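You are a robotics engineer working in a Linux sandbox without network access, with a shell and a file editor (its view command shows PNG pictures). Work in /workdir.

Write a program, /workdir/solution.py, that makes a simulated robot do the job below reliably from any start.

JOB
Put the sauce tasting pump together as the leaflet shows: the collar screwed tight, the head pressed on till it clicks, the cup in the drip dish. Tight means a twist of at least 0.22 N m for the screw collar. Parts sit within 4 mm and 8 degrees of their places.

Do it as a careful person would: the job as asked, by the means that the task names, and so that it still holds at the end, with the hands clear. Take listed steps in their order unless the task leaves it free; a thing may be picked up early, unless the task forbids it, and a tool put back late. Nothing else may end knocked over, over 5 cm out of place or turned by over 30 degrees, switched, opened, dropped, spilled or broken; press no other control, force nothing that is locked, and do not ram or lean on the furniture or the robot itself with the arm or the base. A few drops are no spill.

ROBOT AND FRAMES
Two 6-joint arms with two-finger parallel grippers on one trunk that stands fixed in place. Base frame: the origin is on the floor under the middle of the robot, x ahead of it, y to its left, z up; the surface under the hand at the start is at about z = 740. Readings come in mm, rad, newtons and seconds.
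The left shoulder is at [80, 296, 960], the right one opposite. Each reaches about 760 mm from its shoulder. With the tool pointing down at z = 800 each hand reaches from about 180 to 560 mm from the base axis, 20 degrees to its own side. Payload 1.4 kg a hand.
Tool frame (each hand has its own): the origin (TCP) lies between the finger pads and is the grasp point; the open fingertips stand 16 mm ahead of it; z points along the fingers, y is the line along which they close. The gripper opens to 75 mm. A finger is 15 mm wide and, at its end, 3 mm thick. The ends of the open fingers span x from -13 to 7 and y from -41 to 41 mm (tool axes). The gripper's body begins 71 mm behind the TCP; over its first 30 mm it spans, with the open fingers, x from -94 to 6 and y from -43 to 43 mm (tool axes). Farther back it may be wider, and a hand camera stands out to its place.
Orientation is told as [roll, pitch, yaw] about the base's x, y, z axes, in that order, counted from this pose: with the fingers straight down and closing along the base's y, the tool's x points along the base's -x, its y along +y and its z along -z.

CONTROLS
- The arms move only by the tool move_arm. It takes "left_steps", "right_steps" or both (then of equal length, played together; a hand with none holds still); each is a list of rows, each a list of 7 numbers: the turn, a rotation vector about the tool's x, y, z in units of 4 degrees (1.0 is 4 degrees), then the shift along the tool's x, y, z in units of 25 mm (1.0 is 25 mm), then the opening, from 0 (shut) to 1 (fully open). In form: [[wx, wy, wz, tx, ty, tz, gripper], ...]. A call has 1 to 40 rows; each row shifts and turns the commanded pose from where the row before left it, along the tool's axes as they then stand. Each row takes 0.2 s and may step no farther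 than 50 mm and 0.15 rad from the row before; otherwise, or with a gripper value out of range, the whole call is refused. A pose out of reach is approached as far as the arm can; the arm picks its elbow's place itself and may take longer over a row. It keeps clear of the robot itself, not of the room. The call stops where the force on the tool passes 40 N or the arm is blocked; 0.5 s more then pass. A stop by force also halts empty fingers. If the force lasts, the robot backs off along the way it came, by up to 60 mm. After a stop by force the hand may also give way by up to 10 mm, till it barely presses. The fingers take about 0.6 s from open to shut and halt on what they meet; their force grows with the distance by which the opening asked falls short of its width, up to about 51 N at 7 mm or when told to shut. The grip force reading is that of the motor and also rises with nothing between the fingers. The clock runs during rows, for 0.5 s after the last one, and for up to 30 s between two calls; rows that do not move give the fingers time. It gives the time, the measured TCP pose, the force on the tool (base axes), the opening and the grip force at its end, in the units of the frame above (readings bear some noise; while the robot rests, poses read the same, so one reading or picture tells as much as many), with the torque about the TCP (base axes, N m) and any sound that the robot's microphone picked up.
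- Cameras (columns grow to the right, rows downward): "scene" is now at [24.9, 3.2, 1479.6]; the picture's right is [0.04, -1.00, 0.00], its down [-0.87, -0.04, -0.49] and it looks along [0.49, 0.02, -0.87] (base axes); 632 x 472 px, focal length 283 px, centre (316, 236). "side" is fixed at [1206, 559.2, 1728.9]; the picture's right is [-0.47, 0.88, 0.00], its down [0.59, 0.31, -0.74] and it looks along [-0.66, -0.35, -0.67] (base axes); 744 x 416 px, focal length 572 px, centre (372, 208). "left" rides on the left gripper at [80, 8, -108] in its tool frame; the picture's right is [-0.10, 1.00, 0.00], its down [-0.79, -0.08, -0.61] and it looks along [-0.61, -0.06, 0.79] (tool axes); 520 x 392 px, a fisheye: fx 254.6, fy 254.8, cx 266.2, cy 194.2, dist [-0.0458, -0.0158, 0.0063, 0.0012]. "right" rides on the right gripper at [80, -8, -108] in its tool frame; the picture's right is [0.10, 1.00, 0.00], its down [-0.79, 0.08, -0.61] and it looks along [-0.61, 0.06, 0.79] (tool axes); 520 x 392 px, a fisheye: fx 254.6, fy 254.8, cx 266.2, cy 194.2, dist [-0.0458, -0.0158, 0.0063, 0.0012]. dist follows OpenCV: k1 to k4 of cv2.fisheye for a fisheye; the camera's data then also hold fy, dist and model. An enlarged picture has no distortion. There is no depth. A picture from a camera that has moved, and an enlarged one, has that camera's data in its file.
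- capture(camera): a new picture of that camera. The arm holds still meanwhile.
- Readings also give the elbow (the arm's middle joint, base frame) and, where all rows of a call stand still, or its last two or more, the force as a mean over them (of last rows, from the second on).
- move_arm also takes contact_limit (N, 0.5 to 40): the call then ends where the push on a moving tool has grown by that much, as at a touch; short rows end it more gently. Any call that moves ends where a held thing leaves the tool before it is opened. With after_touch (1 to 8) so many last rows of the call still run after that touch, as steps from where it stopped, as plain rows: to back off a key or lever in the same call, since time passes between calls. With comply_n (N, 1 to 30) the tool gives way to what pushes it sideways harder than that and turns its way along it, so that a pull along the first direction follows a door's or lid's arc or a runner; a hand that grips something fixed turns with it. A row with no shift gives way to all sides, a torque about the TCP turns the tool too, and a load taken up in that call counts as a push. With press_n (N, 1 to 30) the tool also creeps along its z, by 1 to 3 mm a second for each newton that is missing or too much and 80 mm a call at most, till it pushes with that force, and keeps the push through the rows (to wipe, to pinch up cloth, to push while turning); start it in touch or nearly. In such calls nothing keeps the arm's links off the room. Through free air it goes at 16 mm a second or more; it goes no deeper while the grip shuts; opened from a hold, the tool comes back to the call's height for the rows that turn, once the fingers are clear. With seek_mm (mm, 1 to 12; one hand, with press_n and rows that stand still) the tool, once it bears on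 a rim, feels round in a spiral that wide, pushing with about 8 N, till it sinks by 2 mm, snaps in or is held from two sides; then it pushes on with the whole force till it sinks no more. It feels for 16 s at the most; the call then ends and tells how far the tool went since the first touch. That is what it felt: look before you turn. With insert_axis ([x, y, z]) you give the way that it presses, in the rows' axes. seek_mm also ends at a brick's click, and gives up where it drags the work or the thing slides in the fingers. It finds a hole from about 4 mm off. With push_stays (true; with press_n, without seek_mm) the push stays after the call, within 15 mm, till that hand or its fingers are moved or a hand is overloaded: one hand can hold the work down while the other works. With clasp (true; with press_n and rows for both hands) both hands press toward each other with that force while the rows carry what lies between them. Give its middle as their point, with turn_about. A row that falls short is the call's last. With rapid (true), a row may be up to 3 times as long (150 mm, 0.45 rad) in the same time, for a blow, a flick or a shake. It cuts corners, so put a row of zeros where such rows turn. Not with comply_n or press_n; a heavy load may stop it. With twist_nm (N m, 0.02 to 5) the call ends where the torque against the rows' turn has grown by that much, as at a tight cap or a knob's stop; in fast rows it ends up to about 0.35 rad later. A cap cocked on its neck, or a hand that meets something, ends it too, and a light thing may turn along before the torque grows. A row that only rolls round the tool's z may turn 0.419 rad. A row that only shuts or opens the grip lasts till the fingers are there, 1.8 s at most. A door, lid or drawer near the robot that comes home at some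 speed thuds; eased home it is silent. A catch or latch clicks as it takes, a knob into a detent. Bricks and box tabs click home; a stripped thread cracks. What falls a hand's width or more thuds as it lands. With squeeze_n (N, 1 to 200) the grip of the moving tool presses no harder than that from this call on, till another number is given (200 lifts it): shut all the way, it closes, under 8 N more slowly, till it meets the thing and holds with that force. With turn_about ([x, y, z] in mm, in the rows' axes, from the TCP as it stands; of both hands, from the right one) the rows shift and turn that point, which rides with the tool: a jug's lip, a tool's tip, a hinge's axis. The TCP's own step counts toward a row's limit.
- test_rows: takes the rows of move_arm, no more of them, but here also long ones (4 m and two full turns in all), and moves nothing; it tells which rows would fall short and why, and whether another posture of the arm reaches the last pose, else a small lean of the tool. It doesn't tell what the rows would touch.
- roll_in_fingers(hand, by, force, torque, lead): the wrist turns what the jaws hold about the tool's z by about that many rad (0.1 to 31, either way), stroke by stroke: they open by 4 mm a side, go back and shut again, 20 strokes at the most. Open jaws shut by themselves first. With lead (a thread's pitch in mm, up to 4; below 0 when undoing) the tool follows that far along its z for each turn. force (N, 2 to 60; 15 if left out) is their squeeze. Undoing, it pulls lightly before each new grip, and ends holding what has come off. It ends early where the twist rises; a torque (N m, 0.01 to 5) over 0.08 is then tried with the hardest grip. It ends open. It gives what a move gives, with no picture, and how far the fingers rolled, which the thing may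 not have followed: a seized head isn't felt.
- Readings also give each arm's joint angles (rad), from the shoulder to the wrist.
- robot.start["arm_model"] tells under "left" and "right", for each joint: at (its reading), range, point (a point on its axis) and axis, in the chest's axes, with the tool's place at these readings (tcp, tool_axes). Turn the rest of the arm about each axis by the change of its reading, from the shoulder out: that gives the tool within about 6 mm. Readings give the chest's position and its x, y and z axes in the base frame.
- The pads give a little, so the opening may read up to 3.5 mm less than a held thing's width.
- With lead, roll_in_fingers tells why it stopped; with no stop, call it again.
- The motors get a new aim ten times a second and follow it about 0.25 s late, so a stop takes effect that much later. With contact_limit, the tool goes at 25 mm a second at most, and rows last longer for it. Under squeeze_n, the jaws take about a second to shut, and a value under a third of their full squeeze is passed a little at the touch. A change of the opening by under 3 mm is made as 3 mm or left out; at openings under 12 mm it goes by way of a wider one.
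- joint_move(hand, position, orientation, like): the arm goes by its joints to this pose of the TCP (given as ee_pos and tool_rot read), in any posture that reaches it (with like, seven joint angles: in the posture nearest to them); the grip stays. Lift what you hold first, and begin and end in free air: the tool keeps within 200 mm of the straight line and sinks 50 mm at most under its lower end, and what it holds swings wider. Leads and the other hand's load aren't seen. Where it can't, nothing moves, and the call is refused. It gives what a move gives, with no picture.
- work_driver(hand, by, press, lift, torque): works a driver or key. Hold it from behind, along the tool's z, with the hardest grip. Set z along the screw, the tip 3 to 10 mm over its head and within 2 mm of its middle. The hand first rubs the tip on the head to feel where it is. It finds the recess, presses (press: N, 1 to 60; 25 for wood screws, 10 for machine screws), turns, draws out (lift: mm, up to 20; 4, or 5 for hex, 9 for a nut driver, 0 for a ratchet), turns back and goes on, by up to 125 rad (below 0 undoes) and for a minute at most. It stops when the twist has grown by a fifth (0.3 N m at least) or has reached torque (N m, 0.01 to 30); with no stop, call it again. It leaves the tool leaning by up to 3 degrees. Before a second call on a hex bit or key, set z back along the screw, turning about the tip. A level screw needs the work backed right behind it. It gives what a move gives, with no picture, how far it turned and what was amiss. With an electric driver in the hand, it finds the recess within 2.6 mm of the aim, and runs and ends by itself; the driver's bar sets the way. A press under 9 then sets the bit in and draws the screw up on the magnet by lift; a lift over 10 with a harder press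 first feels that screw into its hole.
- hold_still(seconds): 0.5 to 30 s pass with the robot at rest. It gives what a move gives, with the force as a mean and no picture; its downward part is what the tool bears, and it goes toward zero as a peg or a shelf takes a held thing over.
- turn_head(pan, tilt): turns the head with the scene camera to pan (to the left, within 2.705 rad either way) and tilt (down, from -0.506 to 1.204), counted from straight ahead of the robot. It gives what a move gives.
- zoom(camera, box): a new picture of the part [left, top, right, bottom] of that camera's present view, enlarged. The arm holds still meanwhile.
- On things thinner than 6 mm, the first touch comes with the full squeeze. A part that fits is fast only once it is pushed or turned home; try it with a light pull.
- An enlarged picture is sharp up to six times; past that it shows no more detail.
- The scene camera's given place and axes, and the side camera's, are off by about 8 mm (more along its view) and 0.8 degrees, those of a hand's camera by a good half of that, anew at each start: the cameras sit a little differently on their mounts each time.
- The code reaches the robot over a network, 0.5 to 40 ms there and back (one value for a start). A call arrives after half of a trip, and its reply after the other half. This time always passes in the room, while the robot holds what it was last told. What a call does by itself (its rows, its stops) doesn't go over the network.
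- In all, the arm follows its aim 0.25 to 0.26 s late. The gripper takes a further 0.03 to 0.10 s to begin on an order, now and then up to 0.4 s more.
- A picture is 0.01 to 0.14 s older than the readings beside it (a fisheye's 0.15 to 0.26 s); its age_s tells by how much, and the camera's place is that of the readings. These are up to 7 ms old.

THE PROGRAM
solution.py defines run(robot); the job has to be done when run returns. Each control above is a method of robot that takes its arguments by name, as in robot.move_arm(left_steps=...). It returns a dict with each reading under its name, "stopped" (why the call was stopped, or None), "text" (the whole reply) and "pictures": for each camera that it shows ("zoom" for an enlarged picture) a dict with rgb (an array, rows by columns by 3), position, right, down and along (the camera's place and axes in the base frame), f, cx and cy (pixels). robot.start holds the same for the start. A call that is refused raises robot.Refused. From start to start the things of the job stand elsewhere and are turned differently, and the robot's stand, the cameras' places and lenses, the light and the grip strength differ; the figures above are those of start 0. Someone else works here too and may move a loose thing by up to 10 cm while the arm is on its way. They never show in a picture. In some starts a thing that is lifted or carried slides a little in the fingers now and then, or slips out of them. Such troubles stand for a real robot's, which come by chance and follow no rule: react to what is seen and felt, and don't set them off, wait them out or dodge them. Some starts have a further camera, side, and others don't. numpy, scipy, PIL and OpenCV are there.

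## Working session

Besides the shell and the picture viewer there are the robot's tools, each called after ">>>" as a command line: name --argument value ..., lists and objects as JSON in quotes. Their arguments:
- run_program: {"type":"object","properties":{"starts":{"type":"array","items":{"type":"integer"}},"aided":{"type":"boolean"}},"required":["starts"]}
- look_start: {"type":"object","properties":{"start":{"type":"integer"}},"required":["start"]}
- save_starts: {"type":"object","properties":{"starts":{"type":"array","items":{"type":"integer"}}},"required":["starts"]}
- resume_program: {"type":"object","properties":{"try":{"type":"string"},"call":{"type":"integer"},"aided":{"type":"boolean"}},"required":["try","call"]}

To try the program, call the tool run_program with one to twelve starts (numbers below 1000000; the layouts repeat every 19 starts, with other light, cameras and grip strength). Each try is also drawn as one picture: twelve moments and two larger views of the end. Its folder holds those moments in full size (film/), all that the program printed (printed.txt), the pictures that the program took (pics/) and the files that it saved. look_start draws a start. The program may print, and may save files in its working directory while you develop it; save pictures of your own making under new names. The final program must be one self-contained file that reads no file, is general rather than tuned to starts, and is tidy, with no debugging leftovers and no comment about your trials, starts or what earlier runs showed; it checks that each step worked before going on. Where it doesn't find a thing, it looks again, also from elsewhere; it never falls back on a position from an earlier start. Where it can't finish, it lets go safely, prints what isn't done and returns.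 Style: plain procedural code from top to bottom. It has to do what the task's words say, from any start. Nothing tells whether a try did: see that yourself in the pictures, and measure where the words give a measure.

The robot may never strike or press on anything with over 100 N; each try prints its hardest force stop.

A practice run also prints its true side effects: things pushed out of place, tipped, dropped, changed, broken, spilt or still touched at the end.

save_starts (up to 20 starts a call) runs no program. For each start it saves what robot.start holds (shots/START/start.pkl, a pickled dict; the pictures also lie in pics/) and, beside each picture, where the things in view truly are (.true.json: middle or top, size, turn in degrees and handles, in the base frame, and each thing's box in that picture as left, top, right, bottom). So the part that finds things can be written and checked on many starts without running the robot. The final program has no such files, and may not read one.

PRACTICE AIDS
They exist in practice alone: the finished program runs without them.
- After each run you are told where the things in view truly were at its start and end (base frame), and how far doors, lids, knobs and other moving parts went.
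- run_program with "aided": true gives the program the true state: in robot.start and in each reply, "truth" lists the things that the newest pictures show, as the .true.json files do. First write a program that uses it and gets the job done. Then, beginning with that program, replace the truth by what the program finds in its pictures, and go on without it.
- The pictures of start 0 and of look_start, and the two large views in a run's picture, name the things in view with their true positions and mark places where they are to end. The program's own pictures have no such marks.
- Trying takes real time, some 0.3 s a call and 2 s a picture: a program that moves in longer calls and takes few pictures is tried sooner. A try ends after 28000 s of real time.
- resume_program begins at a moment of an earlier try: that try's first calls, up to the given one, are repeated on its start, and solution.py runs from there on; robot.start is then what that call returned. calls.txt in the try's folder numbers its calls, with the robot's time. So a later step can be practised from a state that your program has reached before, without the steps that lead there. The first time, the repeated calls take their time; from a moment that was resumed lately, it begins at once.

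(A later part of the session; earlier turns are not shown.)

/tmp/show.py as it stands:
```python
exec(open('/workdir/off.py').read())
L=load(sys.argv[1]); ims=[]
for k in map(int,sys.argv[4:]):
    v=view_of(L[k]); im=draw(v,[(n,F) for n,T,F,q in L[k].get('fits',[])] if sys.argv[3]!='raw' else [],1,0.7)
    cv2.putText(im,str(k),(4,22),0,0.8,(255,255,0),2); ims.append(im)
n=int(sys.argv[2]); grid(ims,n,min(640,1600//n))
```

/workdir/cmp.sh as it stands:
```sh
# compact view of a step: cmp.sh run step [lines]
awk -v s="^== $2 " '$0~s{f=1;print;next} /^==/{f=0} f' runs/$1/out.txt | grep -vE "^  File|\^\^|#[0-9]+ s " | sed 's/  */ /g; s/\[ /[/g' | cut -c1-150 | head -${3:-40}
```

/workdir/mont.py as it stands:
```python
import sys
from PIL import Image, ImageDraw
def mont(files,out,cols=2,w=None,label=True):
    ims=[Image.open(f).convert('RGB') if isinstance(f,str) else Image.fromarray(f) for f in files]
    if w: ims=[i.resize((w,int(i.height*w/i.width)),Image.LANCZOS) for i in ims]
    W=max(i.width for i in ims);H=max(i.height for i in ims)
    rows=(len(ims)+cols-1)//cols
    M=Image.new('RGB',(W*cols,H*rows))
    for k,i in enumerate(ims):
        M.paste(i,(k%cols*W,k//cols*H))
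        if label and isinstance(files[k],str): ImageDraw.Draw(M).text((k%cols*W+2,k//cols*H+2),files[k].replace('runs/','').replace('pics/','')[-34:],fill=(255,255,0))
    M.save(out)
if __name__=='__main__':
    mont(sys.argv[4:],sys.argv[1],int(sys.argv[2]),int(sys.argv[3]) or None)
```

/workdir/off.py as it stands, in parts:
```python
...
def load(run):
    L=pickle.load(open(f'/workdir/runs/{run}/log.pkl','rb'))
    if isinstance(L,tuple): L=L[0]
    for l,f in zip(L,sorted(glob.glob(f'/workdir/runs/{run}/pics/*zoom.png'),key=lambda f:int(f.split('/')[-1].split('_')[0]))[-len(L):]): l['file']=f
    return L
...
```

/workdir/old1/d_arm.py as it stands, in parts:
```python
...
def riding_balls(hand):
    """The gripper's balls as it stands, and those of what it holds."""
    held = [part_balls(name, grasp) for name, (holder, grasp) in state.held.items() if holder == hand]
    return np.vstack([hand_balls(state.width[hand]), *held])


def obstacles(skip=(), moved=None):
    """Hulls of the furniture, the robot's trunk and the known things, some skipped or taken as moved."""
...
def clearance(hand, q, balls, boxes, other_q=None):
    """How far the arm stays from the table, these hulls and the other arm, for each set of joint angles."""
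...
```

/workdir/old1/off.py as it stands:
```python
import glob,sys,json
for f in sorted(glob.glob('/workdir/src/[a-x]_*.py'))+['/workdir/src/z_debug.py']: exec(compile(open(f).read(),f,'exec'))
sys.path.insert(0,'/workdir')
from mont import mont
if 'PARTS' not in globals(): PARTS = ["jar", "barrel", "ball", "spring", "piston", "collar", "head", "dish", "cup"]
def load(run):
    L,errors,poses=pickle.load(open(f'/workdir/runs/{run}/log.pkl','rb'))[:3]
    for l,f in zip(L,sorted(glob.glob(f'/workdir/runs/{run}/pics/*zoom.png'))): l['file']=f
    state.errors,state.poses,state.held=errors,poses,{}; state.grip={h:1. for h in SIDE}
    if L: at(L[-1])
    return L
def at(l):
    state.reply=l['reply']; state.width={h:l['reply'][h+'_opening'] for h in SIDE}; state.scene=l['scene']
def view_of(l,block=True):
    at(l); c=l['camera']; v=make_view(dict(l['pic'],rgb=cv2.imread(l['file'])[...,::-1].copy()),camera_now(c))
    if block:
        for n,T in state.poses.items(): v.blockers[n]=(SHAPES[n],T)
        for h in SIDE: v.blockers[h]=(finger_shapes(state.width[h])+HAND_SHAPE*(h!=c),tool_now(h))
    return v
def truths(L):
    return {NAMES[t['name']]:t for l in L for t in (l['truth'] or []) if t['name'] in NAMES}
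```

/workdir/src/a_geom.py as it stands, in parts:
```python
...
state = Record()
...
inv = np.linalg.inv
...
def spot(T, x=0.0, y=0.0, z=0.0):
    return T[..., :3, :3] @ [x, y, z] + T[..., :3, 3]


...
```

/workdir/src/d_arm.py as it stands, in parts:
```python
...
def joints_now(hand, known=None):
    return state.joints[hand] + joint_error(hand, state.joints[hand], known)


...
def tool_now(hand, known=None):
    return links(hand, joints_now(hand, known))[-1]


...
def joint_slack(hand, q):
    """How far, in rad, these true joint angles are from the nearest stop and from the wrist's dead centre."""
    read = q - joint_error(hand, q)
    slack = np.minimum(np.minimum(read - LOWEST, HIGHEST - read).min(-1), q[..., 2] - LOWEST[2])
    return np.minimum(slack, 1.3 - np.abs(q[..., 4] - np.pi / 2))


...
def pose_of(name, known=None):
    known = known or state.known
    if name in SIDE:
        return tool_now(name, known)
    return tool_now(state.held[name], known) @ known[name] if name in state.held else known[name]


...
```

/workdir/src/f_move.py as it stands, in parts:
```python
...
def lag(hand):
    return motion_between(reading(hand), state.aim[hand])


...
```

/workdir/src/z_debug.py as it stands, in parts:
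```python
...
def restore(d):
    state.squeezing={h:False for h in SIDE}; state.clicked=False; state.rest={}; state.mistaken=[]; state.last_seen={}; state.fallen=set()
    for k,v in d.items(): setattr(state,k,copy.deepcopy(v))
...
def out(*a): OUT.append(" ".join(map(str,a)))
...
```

View /workdir/m.png

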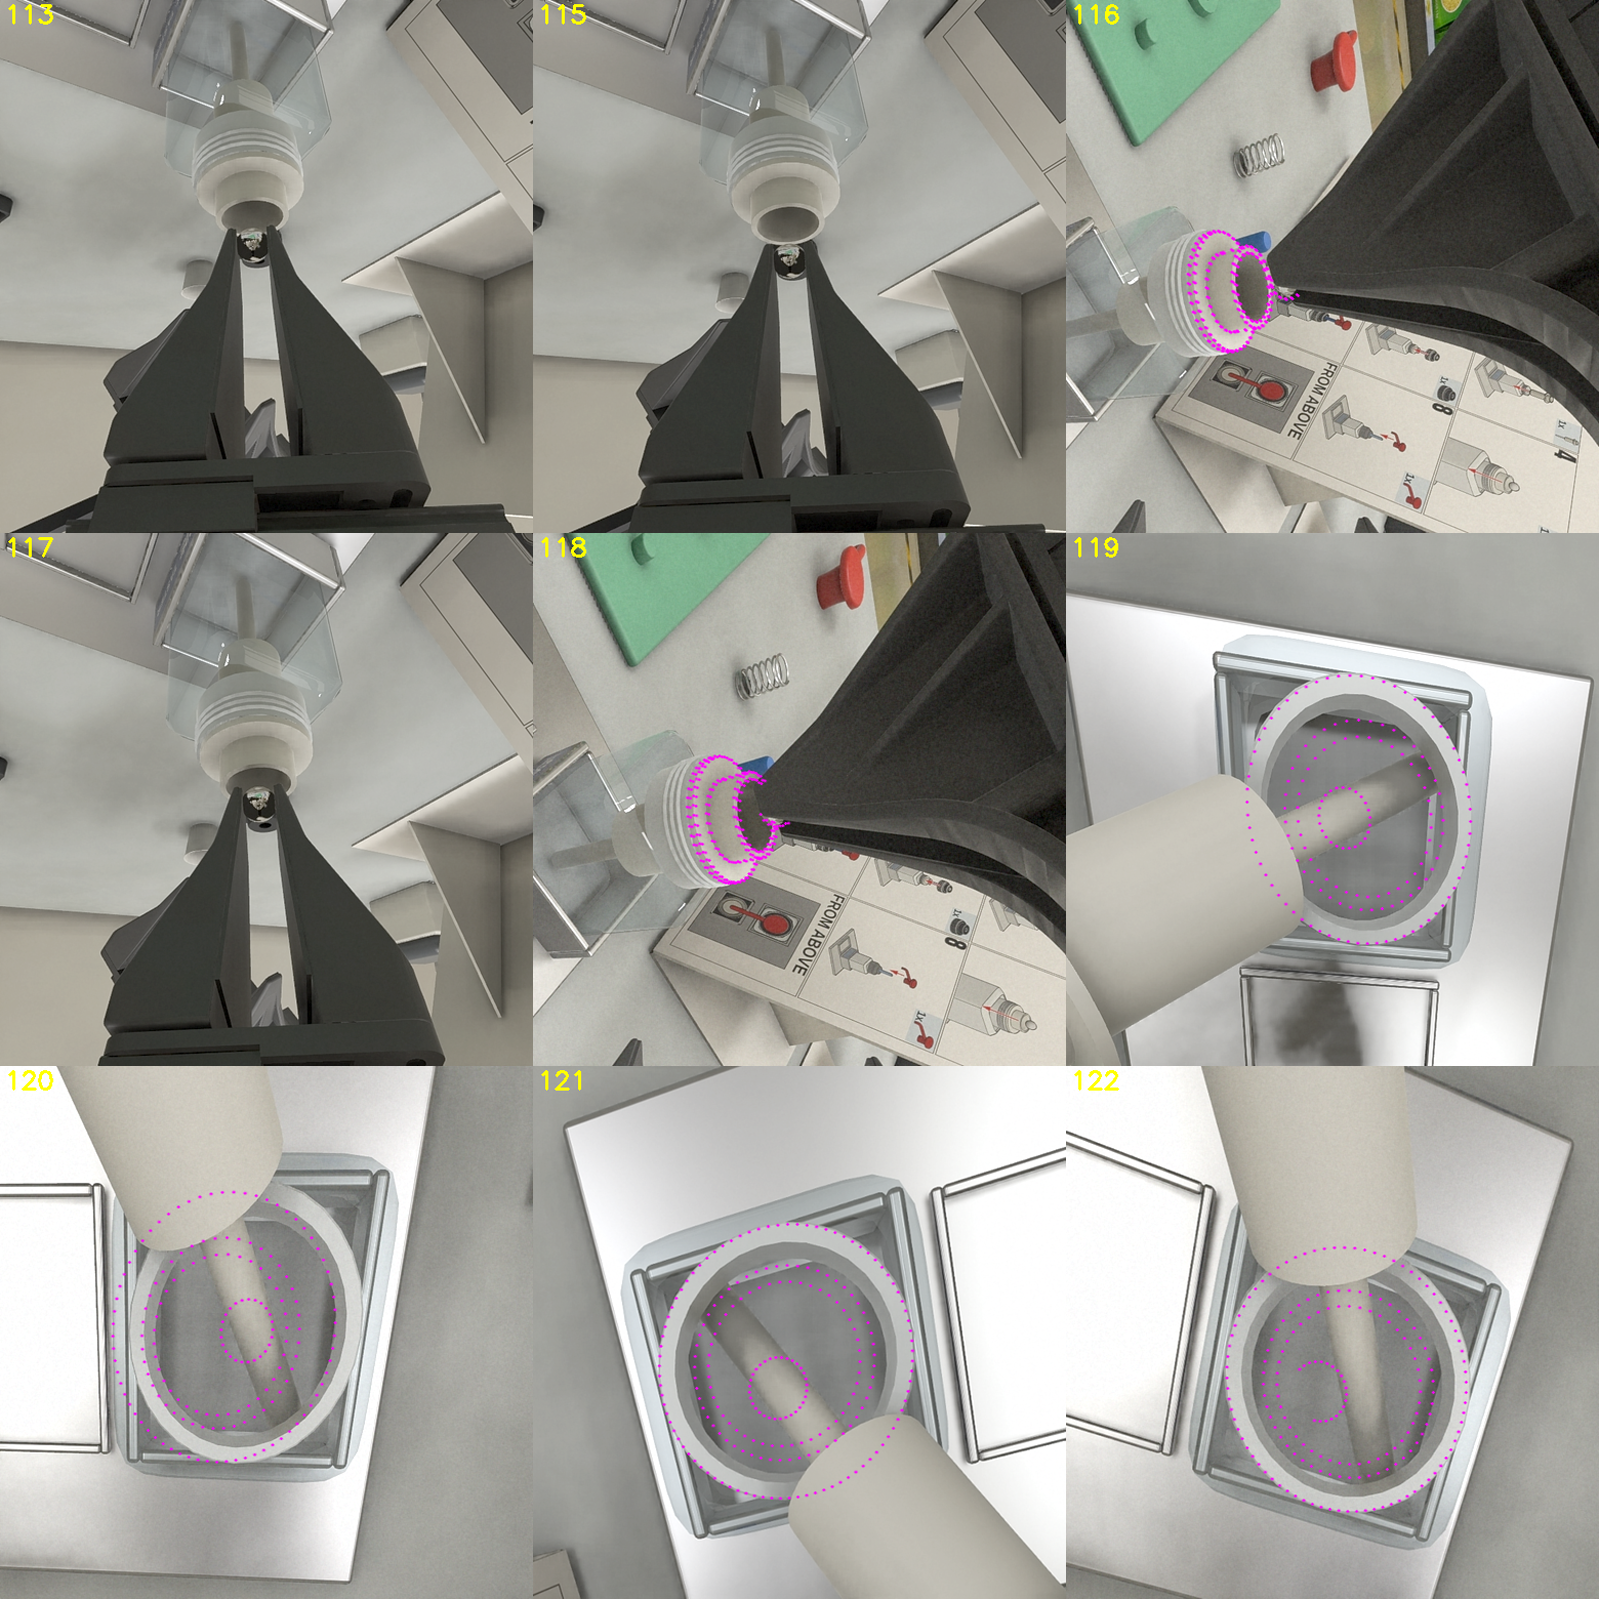

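```bash
cd /workdir; cat > /tmp/q.py <<'E'
exec(open('/workdir/off.py').read())
import re
for run in ['runs/049_start172']+sorted(glob.glob('runs/047_*'))+sorted(glob.glob('runs/046_*')):
    try: L=load(run.split('/')[1]); txt=open(run+'/out.txt').read()
    except: continue
    seg=txt.split('== 4 ')[1].split('\n== ')[0].split('\n')
    k=[i for i,l in enumerate(seg) if 'fit: off' in l][0]; i=int(re.findall(r'#(\d+) ',seg[k-1])[0])
    restore(L[min(i+0,len(L)-1)]['state']); h=state.held['ball']; T=inv(pose_of('barrel'))@tool_now(h)
    tips=np.array([spot(T,x,y,15.7) for x in(-5,5.6) for y in(-7,7)])
    print(run[5:],h,'ball in tool',spot(state.known['ball']),'tilt',round(np.degrees(np.arccos(-T[2,2]))),'tip over rim',np.round(tips[:,2].min()-112,1),'ball',spot(inv(pose_of('barrel'))@pose_of('ball')),[l for l in seg if 'fit: lag' in l][0].split('lag')[1])
E
python /tmp/q.py
```

```text
049_start172 left ball in tool [-0.    0.05 12.68] tilt 24 tip over rim 3.1 ball [  0.45  -0.65 120.27]  [3.86 0.59 6.64]
047_start160 right ball in tool [ 3.79  0.18 13.23] tilt 10 tip over rim 4.2 ball [ -0.06   0.39 119.11]  [-0.16 -0.97 -1.37]
047_start161 left ball in tool [-1.1  -0.17 13.05] tilt 12 tip over rim 5.0 ball [  0.32   0.52 121.03]  [0.5  0.92 2.97]
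047_start162 left ball in tool [ 0.23 -0.18 13.78] tilt 12 tip over rim 5.9 ball [ -0.28   0.27 120.95]  [-0.05  0.14  2.94]
047_start163 right ball in tool [ 1.9   0.14 13.33] tilt 35 tip over rim 4.7 ball [ -0.14  -0.31 120.78]  [-0.1  -0.35 -3.84]
047_start164 left ball in tool [-0.02 -0.09 13.06] tilt 23 tip over rim 3.4 ball [ -0.32  -0.24 120.05]  [1.87 0.22 4.14]
047_start165 left ball in tool [ 0.03 -0.1  12.94] tilt 14 tip over rim 3.8 ball [ -0.45  -0.37 119.64]  [-0.75  0.63 -0.63]
047_start166 right ball in tool [ 0.3   0.22 12.52] tilt 11 tip over rim 3.5 ball [ -0.14   0.22 119.65]  [1.08 1.31 2.  ]
047_start167 left ball in tool [-0.7  -0.12 14.05] tilt 12 tip over rim 1.9 ball [  0.62  -0.95 116.96]  [-1.09 -0.78  1.33]
047_start168 left ball in tool [-1.64  0.43 14.02] tilt 28 tip over rim 2.8 ball [ -0.72  -0.04 119.88]  [-0.1  -1.58  2.01]
047_start169 left ball in tool [ 0.25 -0.13 13.48] tilt 1 tip over rim 7.3 ball [  0.52  -0.11 121.71]  [ 0.22 -0.56  0.6 ]
046_start146 left ball in tool [-0.47  0.   12.9 ] tilt 14 tip over rim 5.0 ball [  0.06  -0.46 120.88]  [1.22 0.47 1.57]
046_start147 right ball in tool [ 1.03  0.19 13.69] tilt 10 tip over rim 2.3 ball [ -0.69   1.59 117.12]  [-0.62  1.78  3.  ]
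046_start148 left ball in tool [-0.31 -0.14 12.71] tilt 13 tip over rim 5.0 ball [ -0.13   0.62 121.29]  [2.09 0.42 0.81]
046_start149 left ball in tool [ 0.28  0.01 12.92] tilt 27 tip over rim -1.7 ball [  0.98  -0.83 115.26]  [ 0.96 -1.09  5.06]
046_start150 left ball in tool [-1.76 -0.02 14.35] tilt 2 tip over rim 6.3 ball [ -1.08   0.36 119.85]  [-0.67  0.53  0.86]
046_start151 left ball in tool [-0.18 -0.09 14.14] tilt 18 tip over rim 4.2 ball [  0.85  -0.42 119.45]  [0.4  0.08 1.33]
046_start152 left ball in tool [ 0.06 -0.2  15.26] tilt 12 tip over rim 5.6 ball [  1.46   1.67 119.29]  [ 1.08 -0.31  5.71]
046_start154 left ball in tool [-0.11 -0.2  11.93] tilt 1 tip over rim 4.0 ball [  0.5   -0.2  119.92]  [-1.03 -1.42 -0.33]
046_start155 left ball in tool [-1.38 -0.02 11.79] tilt 0 tip over rim 4.3 ball [  0.3   -0.53 120.21]  [-0.75  1.19 -0.63]
046_start156 right ball in tool [ 3.69  0.16 11.13] tilt 17 tip over rim 4.5 ball [  1.16  -0.2  121.49]  [0.75 0.09 2.26]
046_start157 right ball in tool [ 2.09  0.35 12.04] tilt 70 tip over rim 4.1 ball [  0.65   0.54 120.83]  [-0.1   1.25  0.68]
046_start158 right ball in tool [ 1.3   0.09 13.26] tilt 13 tip over rim 4.2 ball [ -0.7    0.02 119.6 ]  [-0.45 -1.22  0.54]
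```

```bash
cd /workdir; sh cmp.sh 049_start171 5 110 | tail -90 | grep -v " s \| board"
```

```text
 #135 r barrel q0.90 sh1.00 s3 d[0.3 -0.2 0.2][0.7 2.6 2.9]
 #135 r spring q0.28 sh0.90 s2 d[-0.5 1. -0. ][-0.9 -2.7 -0.4]
 #139 l stand q0.82 sh0.82 s6 d[-0.5 -0. 0.2][-0.8 -2.5 -1.3]
 #140 r stand q0.78 sh0.77 s1 d[0.1 0.1 -0. ][-1.6 1.2 -1.2]
 search round spring 0.57 3 [347.35 41.34 750.85] [1. -0.02 -0. ]
 #140 l spring q0.52 sh0.84 s0 d[-0.3 0.2 3.1][-0.6 -1. 1.2]
 #140 r spring q0.45 sh0.68 s0 d[0.4 -0.2 -0.2][0.5 0.1 -0. ]
 plan right True 1.09 18 4.0
 #142 r stand q0.81 sh0.82 s5 d[0.4 -0.2 0.5][1.7 3.6 1.7]
 #142 r dish q0.77 sh1.00 s0 d[-0.2 0.2 0.1][-0.6 -0.3 0.5]
 #143 r spring q0.44 sh1.00 s1 d[-0. -0.6 -1. ][2.3 0.7 0.9]
 #144 r spring q0.44 sh1.00 s0 d[0.2 1.3 -0.3][0.9 -0.1 0.4]
 #145 r spring q0.40 sh1.00 s1 d[0.1 1.2 0.3][-0.8 1.3 0.8]
 take: missing 0.32 lag [1.5 -0.59 -1.07]
 #146 r spring q0.39 sh1.00 s1 d[-0.5 -0.5 0. ][-0.3 -0.1 0.9]
 width 20.0 force 9.0
 grasp off [0.34 0.11 0.17 -0.07 -0.53 -0.25]
 #147 r spring q0.53 sh0.99 s2 d[-0.2 -0.3 -0.3][1.1 -1.8 0.5]
 goal cost 0.38
 #148 r spring q0.45 sh0.99 s0 d[-0.2 -0.4 -0.4][-0. -0. -0.]
 goal cost 0.34
 TROUBLE the right hand met something
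 #149 r spring q0.46 sh0.99 s0 d[-0. -0.1 -0.4][-0.3 0.1 -0.1]
 goal cost 0.32
 #150 r spring q0.44 sh0.99 s0 d[-0.3 0.2 -0.6][0.1 -0.1 -0. ]
 goal cost 0.36
 #152 r barrel q0.67 sh0.36 s2 d[0.1 0.2 0. ][-0.9 1. -2.3]
 #152 l barrel q0.49 sh0.64 s1 d[-0.1 0. -0.1][-1.6 -0.4 -0.4]
 #152 r spring q0.52 sh0.99 s0 d[-0.1 0.3 0. ][0.7 0.1 0.7]
 #152 l spring q0.33 sh0.44 s0 d[-0. -0.1 -0. ][0.4 0.1 0.1]
 off [-0.02 -0.12 0.28 -1.79 0.65 -3.53]
 TROUBLE the right hand met something
 #153 r spring q0.47 sh0.99 s0 d[0.1 -0.2 -0.8][-0.4 -0.1 -0.5]
 goal cost inf
 goal cost inf
 TROUBLE the spring cannot be put down
 #154 r spring q0.45 sh0.99 s1 d[-0.7 1.2 -0.5][-0.8 0. -0.9]
 goal cost 0.59
 #155 r spring q0.47 sh0.99 s0 d[-0.1 -0.2 -0.7][-0.8 -0.1 -0.5]
 goal cost 0.52
 #157 r barrel q0.61 sh0.34 s1 d[-0. 0.2 -0.1][-0.7 -0.4 -2. ]
 #157 l barrel q0.32 sh0.63 s0 d[-0. 0. -0.][-1. -0.1 -0.3]
 #157 r spring q0.50 sh1.00 s0 d[0.2 0.1 -0.1][0. 0.2 0.4]
 #157 l spring q0.12 sh0.63 s0 d[-0. -0.1 -0. ][0.5 -0.1 0.8]
 #157 l spring q0.12 sh0.62 s0 d[-0.2 -0.6 -0.1][0.5 -0.3 1.1]
 #157 l spring q0.40 sh0.13 s10 d[-0.1 18.6 -0.8][-19.9 -2.1 16.9]
 #157 r spring q0.28 sh0.93 s9 d[1. -1.4 -0.4][3.4 -0.7 -4.5]
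 off [-0.1 0.2 -0.1 -0.27 0.37 -0.9 ]
 TROUBLE the right hand met something
 #158 r spring q0.47 sh0.99 s1 d[0.6 -1.4 -0.2][1. -0.2 0.6]
 goal cost 0.32
 #159 r spring q0.44 sh0.99 s0 d[0.2 0.5 -0.7][0.3 0.1 0.1]
 goal cost 0.39
 TROUBLE the right hand met something
 #160 r spring q0.47 sh0.99 s0 d[-0.3 0.2 -0.7][-0.2 0.1 -0.1]
 goal cost inf
 goal cost inf
 TROUBLE the spring cannot be put down
 #161 r spring q0.44 sh0.99 s0 d[0.1 0.2 -0.3][0.3 -0.1 0.1]
 goal cost 0.46
 #162 r spring q0.48 sh0.99 s0 d[0.4 0.2 0. ][0. -0.2 -0.1]
 goal cost 0.4
 #164 r barrel q0.72 sh0.31 s3 d[-0. 0.2 -0.4][2.8 -0.9 -1.2]
 #164 l barrel q0.45 sh0.64 s1 d[0. -0.1 -0.1][-1.3 -0.3 -0.3]
 #164 r spring q0.59 sh0.99 s0 d[-0.2 -0.8 -0.1][-0.1 -0.3 0.1]
 #164 l spring q0.34 sh0.82 s0 d[-0.4 0.2 -0.4][-0.1 -0.1 0.1]
 off [0.15 0.46 -0.68 2.43 -0.41 -0.94]
 TROUBLE the right hand met something
 #165 r spring q0.55 sh0.99 s0 d[-0. 0.4 0.4][0.1 -0.1 -0.4]
 goal cost 0.45
 #166 r spring q0.49 sh0.99 s0 d[0.4 0.1 -0.1][-0. 0.2 0.1]
 goal cost 0.39
 #168 r barrel q0.69 sh0.30 s0 d[-0.1 0.2 0. ][-0.4 0.2 -0.7]
 #168 l barrel q0.44 sh0.63 s0 d[0. -0.1 -0.1][-0.8 -0.3 -0.1]
 #168 r spring q0.57 sh0.98 s0 d[0.4 -0.8 -0.2][0.1 -0.7 -0.2]
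 #168 l spring q0.28 sh0.80 s0 d[-0. 0.1 -0.3][-0.1 0.4 0.6]
 #168 l spring q0.27 sh0.80 s0 d[-0.9 0.4 -0.3][-0.1 0. 0.7]
 #168 l spring q0.27 sh0.88 s2 d[20.2 0.4 1.4][1.1 10.3 1.3]
 #168 r spring q0.57 sh0.98 s0 d[0.4 -0.8 -0.2][0.1 -0.7 -0.2]
 off [-0.49 1.08 0.25 -0.58 0.64 -1.07]
 TROUBLE the right hand met something
 #169 r spring q0.53 sh0.99 s0 d[0.6 0.8 0. ][-0.1 0.4 -0.1]
 goal cost inf
 goal cost inf
 TROUBLE the spring cannot be put down
 #170 r spring q0.54 sh0.99 s0 d[-1.2 0.1 -0.4][0.1 0. 0.2]
 goal cost 0.41
 #171 r spring q0.49 sh0.99 s0 d[0.2 -0.2 -0.2][-0. 0.1 0.1]
 goal cost 0.38
 #173 r barrel q0.71 sh0.31 s1 d[-0. 0.2 -0.1][0.7 -0.4 -0.5]
```

```bash
cd /workdir; python /tmp/show.py 049_start171 3 fit 147 148 149 151 152 153 156 157 164; cat > /tmp/q.py <<'E'
exec(open('/workdir/off.py').read())
L=load('049_start171')
for i in (148,149,150,152,153,157,164,168):
    restore(L[i]['state']); h='right'; r=state.reply
    print(i,L[i]['call'],np.degrees(joints_now(h)).round(0),'slack',joint_slack(h,joints_now(h)).round(2),spot(tool_now(h)),'lag',lag(h)[3:],np.degrees(lag(h)[:3]),'F',r['right_contact_force'],'clear',clearance(h,joints_now(h),riding_balls(h),obstacles()).round(0),'elbow',r['right_elbow'])
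E
python /tmp/q.py; grep '!!' runs/049_start171/out.txt | head; grep -n "LIMITS\|RANGE" src/d_arm.py | head
```

```text
148 727 [ 55.  40. 114. -69. 143.  -6.] slack 0.34 [471.24  54.93 937.52] lag [ 0.38 -0.79  2.67] [ 0.93 -0.87 -0.46] F [0.8, 0.7, -1.0] clear 31.0 elbow [175.1, -142.0, 1156.9]
149 734 [ 55.  43. 114. -73. 144.  -4.] slack 0.26 [472.48  55.02 928.3 ] lag [ 0.4 -0.2 -0.4] [ 0.1  -0.39 -0.12] F [-0.8, -0.7, -0.5] clear 22.0 elbow [180.0, -135.0, 1149.1]
150 742 [ 55.  39. 114. -68. 143.  -5.] slack 0.36 [470.91  52.12 943.36] lag [0.66 0.51 0.1 ] [ 0.65 -0.61 -0.11] F [-1.4, -1.4, 1.1] clear 36.0 elbow [172.0, -147.1, 1162.2]
152 756 [ 55.  44. 114. -74. 142.  -5.] slack 0.25 [472.09  53.25 917.72] lag [0.22 0.76 3.62] [ 0.94 -0.99  0.4 ] F [-0.7, -0.4, -1.4] clear 11.0 elbow [183.0, -131.8, 1146.0]
153 763 [ 55.  46. 114. -77. 142.  -5.] slack 0.2 [470.71  54.69 910.95] lag [ 0.3 -0.4  0.3] [0.02 0.01 0.06] F [-1.2, -0.8, -1.1] clear 6.0 elbow [185.0, -128.1, 1140.0]
157 792 [ 55.  45. 115. -77. 141.  -5.] slack 0.19 [472.19  52.38 916.19] lag [ 0.53 -0.94  0.16] [ 0.25 -0.59 -0.28] F [-0.9, -1.3, 0.8] clear 9.0 elbow [185.0, -132.0, 1142.8]
164 836 [ 24.  46. 113. -76.  34.   6.] slack 0.22 [479.01  42.24 916.24] lag [ 0.83 -0.33  0.47] [ 0.12 -0.71 -0.35] F [-1.7, -0.5, 0.3] clear 10.0 elbow [254.9, -216.0, 1141.0]
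168 864 [ 24.  45. 113. -75.  35.   5.] slack 0.23 [479.01  42.45 916.98] lag [-0.17  0.41  2.77] [ 0.35 -0.8   0.02] F [0.7, 0.3, -0.5] clear 11.0 elbow [253.9, -216.0, 1142.0]
   !! 632 move_arm None ['heard: thud']
   !! 1105 move_arm None ['heard: thud, thud']
```

View /workdir/runs/049_start171/film.png

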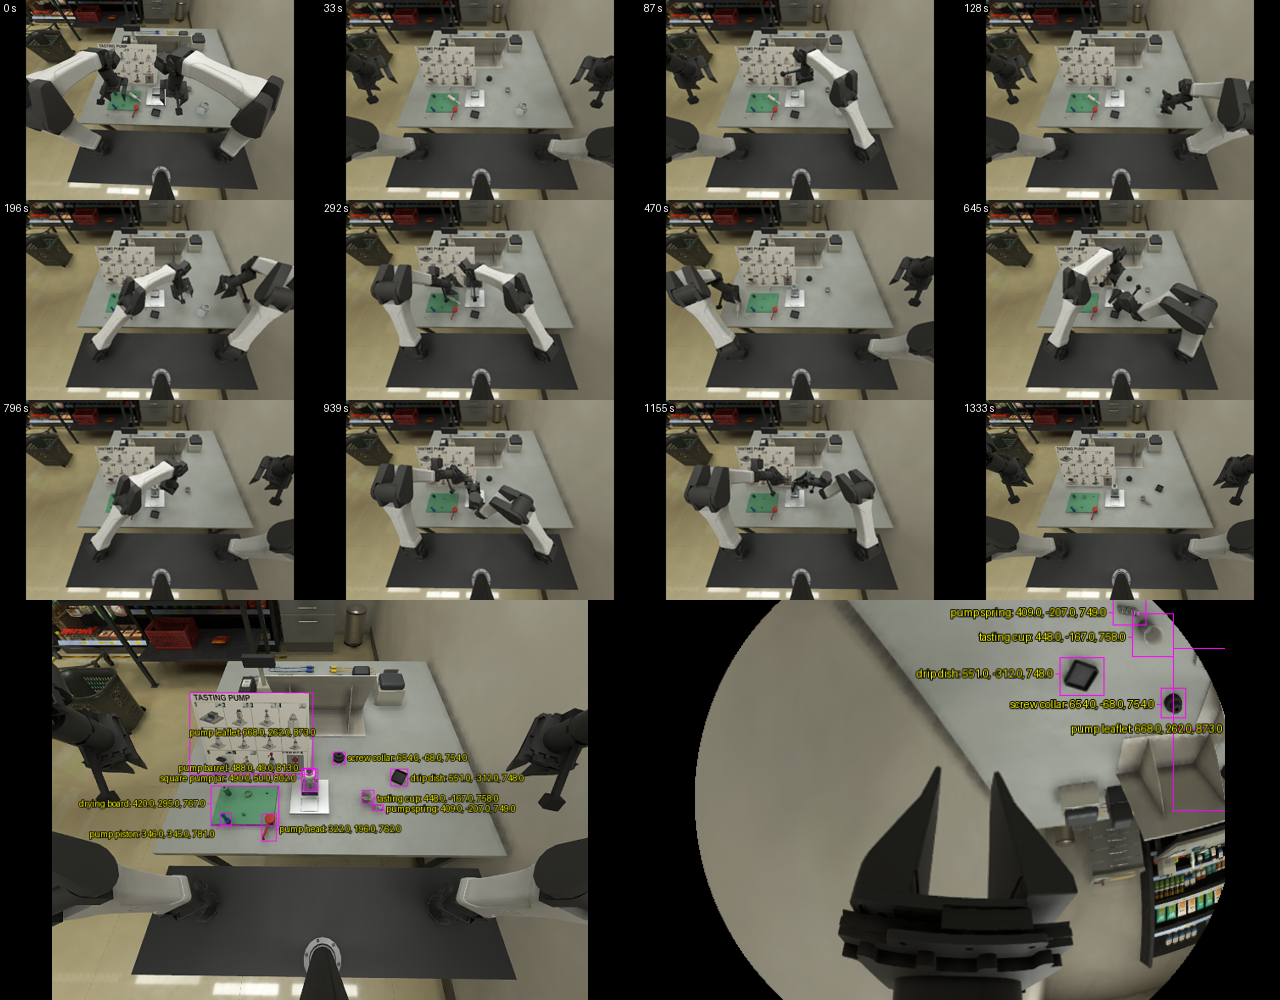

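View /workdir/m.png

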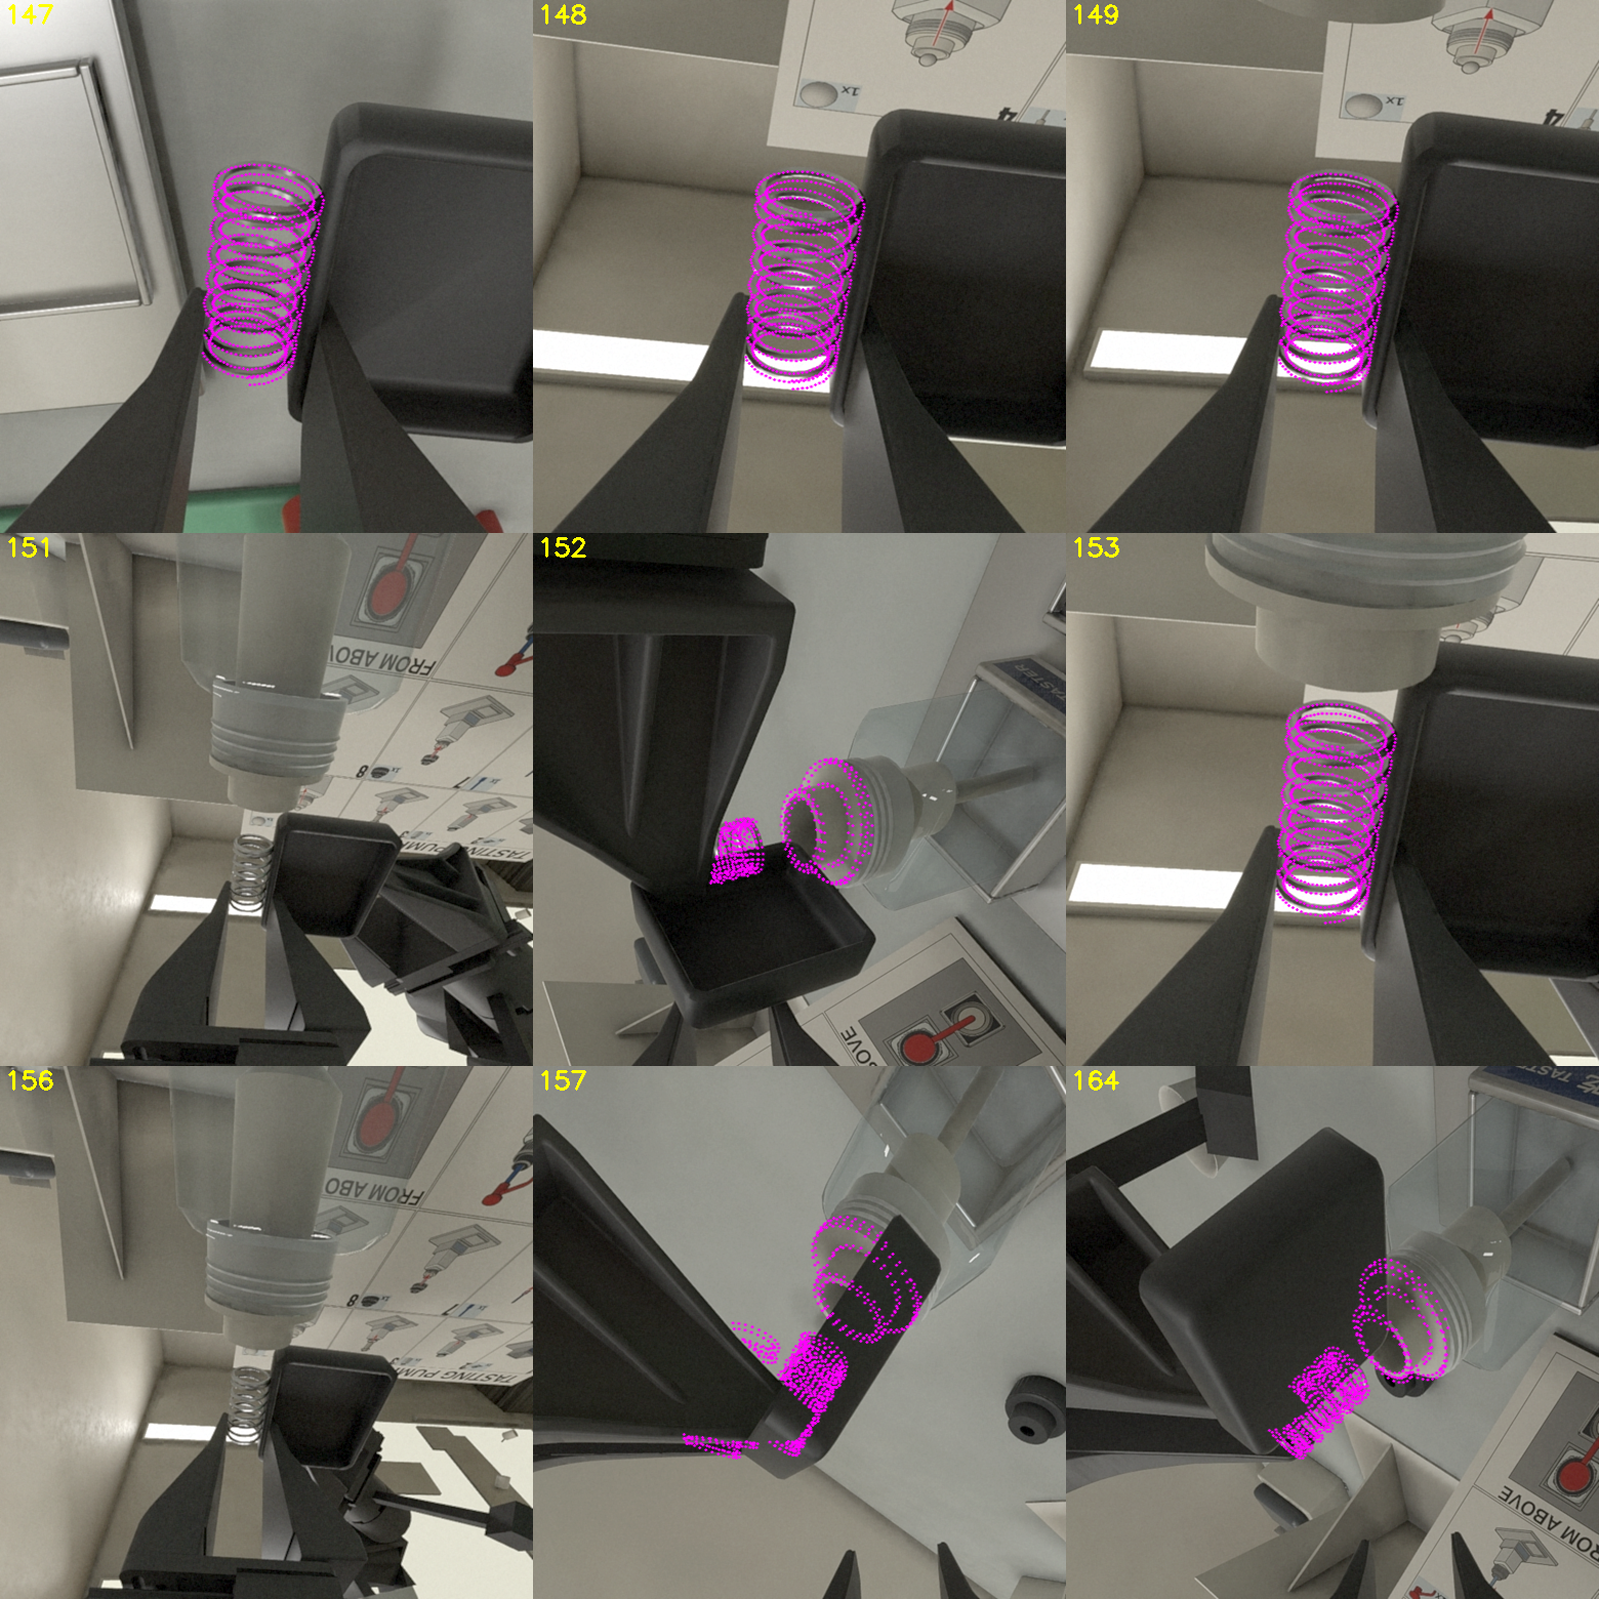

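```bash
cd /workdir; sh cmp.sh 049_start176 10 75 | tail -62 | grep -v " s \| board"; grep -n "truth" runs/049_start176/out.txt | tail -1
```

```text
 !! 1397 move_arm None ['heard: thud']
 TROUBLE dropped
 #258 l stand q0.78 sh0.82 s6 d[-0.2 -0. 0.2][-0.6 -1.6 0.6]
 #259 r stand q0.82 sh0.84 s2 d[-0.2 -0.3 0.1][-0.1 0.3 -1.3]
 search round head 0.67 3 [417.07 -27.33 757.22] [-0.08 -0.77 0.64]
 #259 l head q0.72 sh1.00 s0 d[1. -0.5 0.8][-0.3 0.7 0.8]
 #259 r head q0.82 sh0.36 s0 d[-0. -0. 0.][0.2 -0.5 -1.1]
 plan right False 2.03 38 16.58
 #261 r stand q0.73 sh0.60 s2 d[0.2 0. 0.2][-1. 1.6 -0.6]
 #262 r head q0.35 sh0.56 s0 d[0. 0.1 -0.1][2.2 -1.3 0.1]
 TROUBLE the head is not where it was
 #267 l stand q0.74 sh0.82 s3 d[0.2 0.3 0.1][-0.9 -0.6 1. ]
 #268 r stand q0.76 sh0.58 s1 d[0.3 0. -0. ][0.2 1.3 0.3]
 search round head 0.73 3 [416.76 -27.13 757.95] [-0.08 -0.77 0.63]
 #268 l head q0.74 sh1.00 s1 d[4.1 -0. 1.7][0.6 0.7 -0.7]
 #268 r head q0.64 sh0.92 s0 d[-0.5 0.3 -0.3][0.3 -0.1 0.7]
 plan right False 2.71 38 15.17
 #270 r stand q0.74 sh0.63 s2 d[0.2 -0.1 0.2][-0.4 1.6 -0.8]
 #271 r head q0.42 sh0.61 s0 d[-0.1 -0.1 0.1][-0.2 -0.9 0.2]
 TROUBLE the head is not where it was
 #276 l stand q0.76 sh0.81 s1 d[0.2 0.2 0.1][-0.4 -0.5 0.3]
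 #277 r stand q0.69 sh0.68 s1 d[-0.3 -0.1 0.3][0.4 0.2 -0.5]
 search round head 0.84 3 [417.36 -27.08 756.72] [-0.08 -0.77 0.63]
 #277 l head q0.80 sh1.00 s1 d[4.3 -0.2 1.7][0.1 -0.1 -0.3]
 #277 r head q0.66 sh1.00 s0 d[-0.2 1. -0.8][0.2 0. 0.2]
 plan right False 3.6 38 14.24
 #279 r stand q0.75 sh0.65 s0 d[0.2 -0. -0.2][0.3 -0.1 -0.3]
 #280 r head q0.41 sh0.63 s0 d[-0.1 -0.1 0.2][-0.4 0.2 0.1]
 TROUBLE the head is not where it was
 #285 l stand q0.77 sh0.83 s1 d[0.2 0.2 -0. ][-0.5 -0.3 0.2]
 #286 r stand q0.75 sh0.64 s2 d[0. -0. 0.2][0.2 -1.1 -0.5]
 search round head 0.76 3 [416.91 -27.05 757.58] [-0.08 -0.77 0.64]
 #286 l head q0.77 sh1.00 s0 d[1.3 -0.7 1. ][-0.1 0.8 -0.2]
 #286 r head q0.63 sh0.87 s1 d[0.1 1.1 -0.7][0.8 -1.2 -0.9]
 plan right False 4.48 38 21.48
 #288 r stand q0.74 sh0.58 s0 d[-0. -0. -0.1][-0.4 0.1 -0.6]
 #289 r head q0.34 sh0.55 s0 d[0. 0. 0.1][2.1 -0.9 0.1]
 TROUBLE the head is not where it was
 #295 l stand q0.77 sh0.83 s1 d[0.1 0.2 0. ][-0.3 -0.3 0.5]
 #296 r stand q0.80 sh0.45 s1 d[-0.2 0.4 0.1][-0.9 -0. -1. ]
 search round head 0.78 3 [417.13 -26.97 757.33] [-0.08 -0.77 0.64]
 #296 l head q0.76 sh1.00 s1 d[4.1 -0.6 1.7][0.4 0. -0.9]
 #296 r head q0.67 sh1.00 s1 d[-0.9 0.7 -0.7][0.6 -0.3 0.3]
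 plan right False 4.91 38 19.25
 #298 r stand q0.73 sh0.60 s0 d[-0. 0. -0.][0. -0.2 -0.5]
 #299 r head q0.35 sh0.56 s0 d[0.2 0.1 -0.1][1.9 -0.7 -0.1]
 TROUBLE the head is not where it was
938:    truth {'piston': ([389.0, -100.0, 883.0], 0, 138.0), 'head': ([418.0, -26.0, 757.0], 50, -97.0)}
```

```bash
cd /workdir; python /tmp/show.py 049_start176 3 fit 258 259 262 271 280 289; grep -n "def sight" -A48 src/c_vision.py; grep -n "def visible_edges" -A28 src/c_vision.py
```

```text
174:def sight(view, name, T, cov):
175-    """The best fit of a thing that is expected at T with this covariance."""
176-    points, tangents, _ = visible_edges(view, name, T)
177-    if len(points) < 12:
178-        return unseen(T)
179-    points, tangents = points[::len(points) // 120 + 1], tangents[::len(points) // 120 + 1]
180-    gradients = pixel_gradient(view, T, carry(T, points))
181-    mean = gradients.mean(0)
182-    unslid = cov - cov @ mean.T @ np.linalg.solve(mean @ cov @ mean.T + 0.01 * np.eye(2), mean @ cov)
183-    blur = np.sqrt(np.einsum("nij,jk,nik->n", gradients, unslid, gradients).mean())
184-    motions = rng.multivariate_normal(np.zeros(6), unslid, int(np.clip(5 * blur - 8, 0, 60)), check_valid="ignore")
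185-    against = clutter(view, name, T)
186-    starts = [slide_onto_edges(view, nudged(T, motion), points, tangents, cov, against) for motion in [np.zeros(6), *motions]]
187-    starts.sort(key=lambda start: -start[1])
188-    fits = [settle_on_edges(view, name, start, T, cov) for start, _ in starts[:2 + len(starts) // 15]]
189-    for fit in fits:
190-        fit.quality -= sample(against, project(view, spot(fit.T))[None, None]).item()
191-    return max(fits, key=lambda fit: fit.quality - 0.003 * surprise(T, cov, fit.T))
192-
193-
49:def visible_edges(view, name, T, spacing=5):
50-    """The contour of a thing at T, in its own frame, without what other things hide or the frame cuts off."""
51-    eye = spot(inv(T) @ view.T)
52-    points, tangents = contour(shape_of(name), eye, spacing * norm(eye) / view.f)
53-    world = carry(T, points)
54-    seen = in_frame(view, project(view, world))
55-    rays = world[:, None] + unit(spot(view.T) - world)[:, None] * RAY_STEPS
56-    for other, (shape, pose) in view.blockers.items():
57-        if other != name:
58-            seen[seen] = ~inside(shape, (rays[seen] - pose[:3, 3]) @ pose[:3, :3]).any(1)
59-    return points[seen], tangents[seen], seen.mean()
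60-
61-
62-def pixels_and_normals(view, T, points, tangents):
63-    pixels = project(view, carry(T, points))
64-    return pixels, unit(project(view, carry(T, points + 0.1 * tangents)) - pixels)[:, ::-1] * [-1, 1]
65-
66-
67-def direction_bins(normals):
68-    return np.round(np.arctan2(normals[:, 1], normals[:, 0]) * BINS / np.pi).astype(int) % BINS
69-
70-
71-def pixel_gradient(view, T, points):
72-    """How the pixels of these points change with a motion of T: an array of 2 x 6 matrices."""
73-    local = (points - view.T[:3, 3]) @ view.T[:3, :3]
74-    rows = view.T[:3, :2].T - (local[:, :2] / local[:, 2:])[..., None] * view.T[:3, 2]
75-    rows = rows * (view.f / local[:, 2])[:, None, None]
76-    return np.concatenate([np.cross((points - spot(T))[:, None], rows), rows], -1)
77-
```

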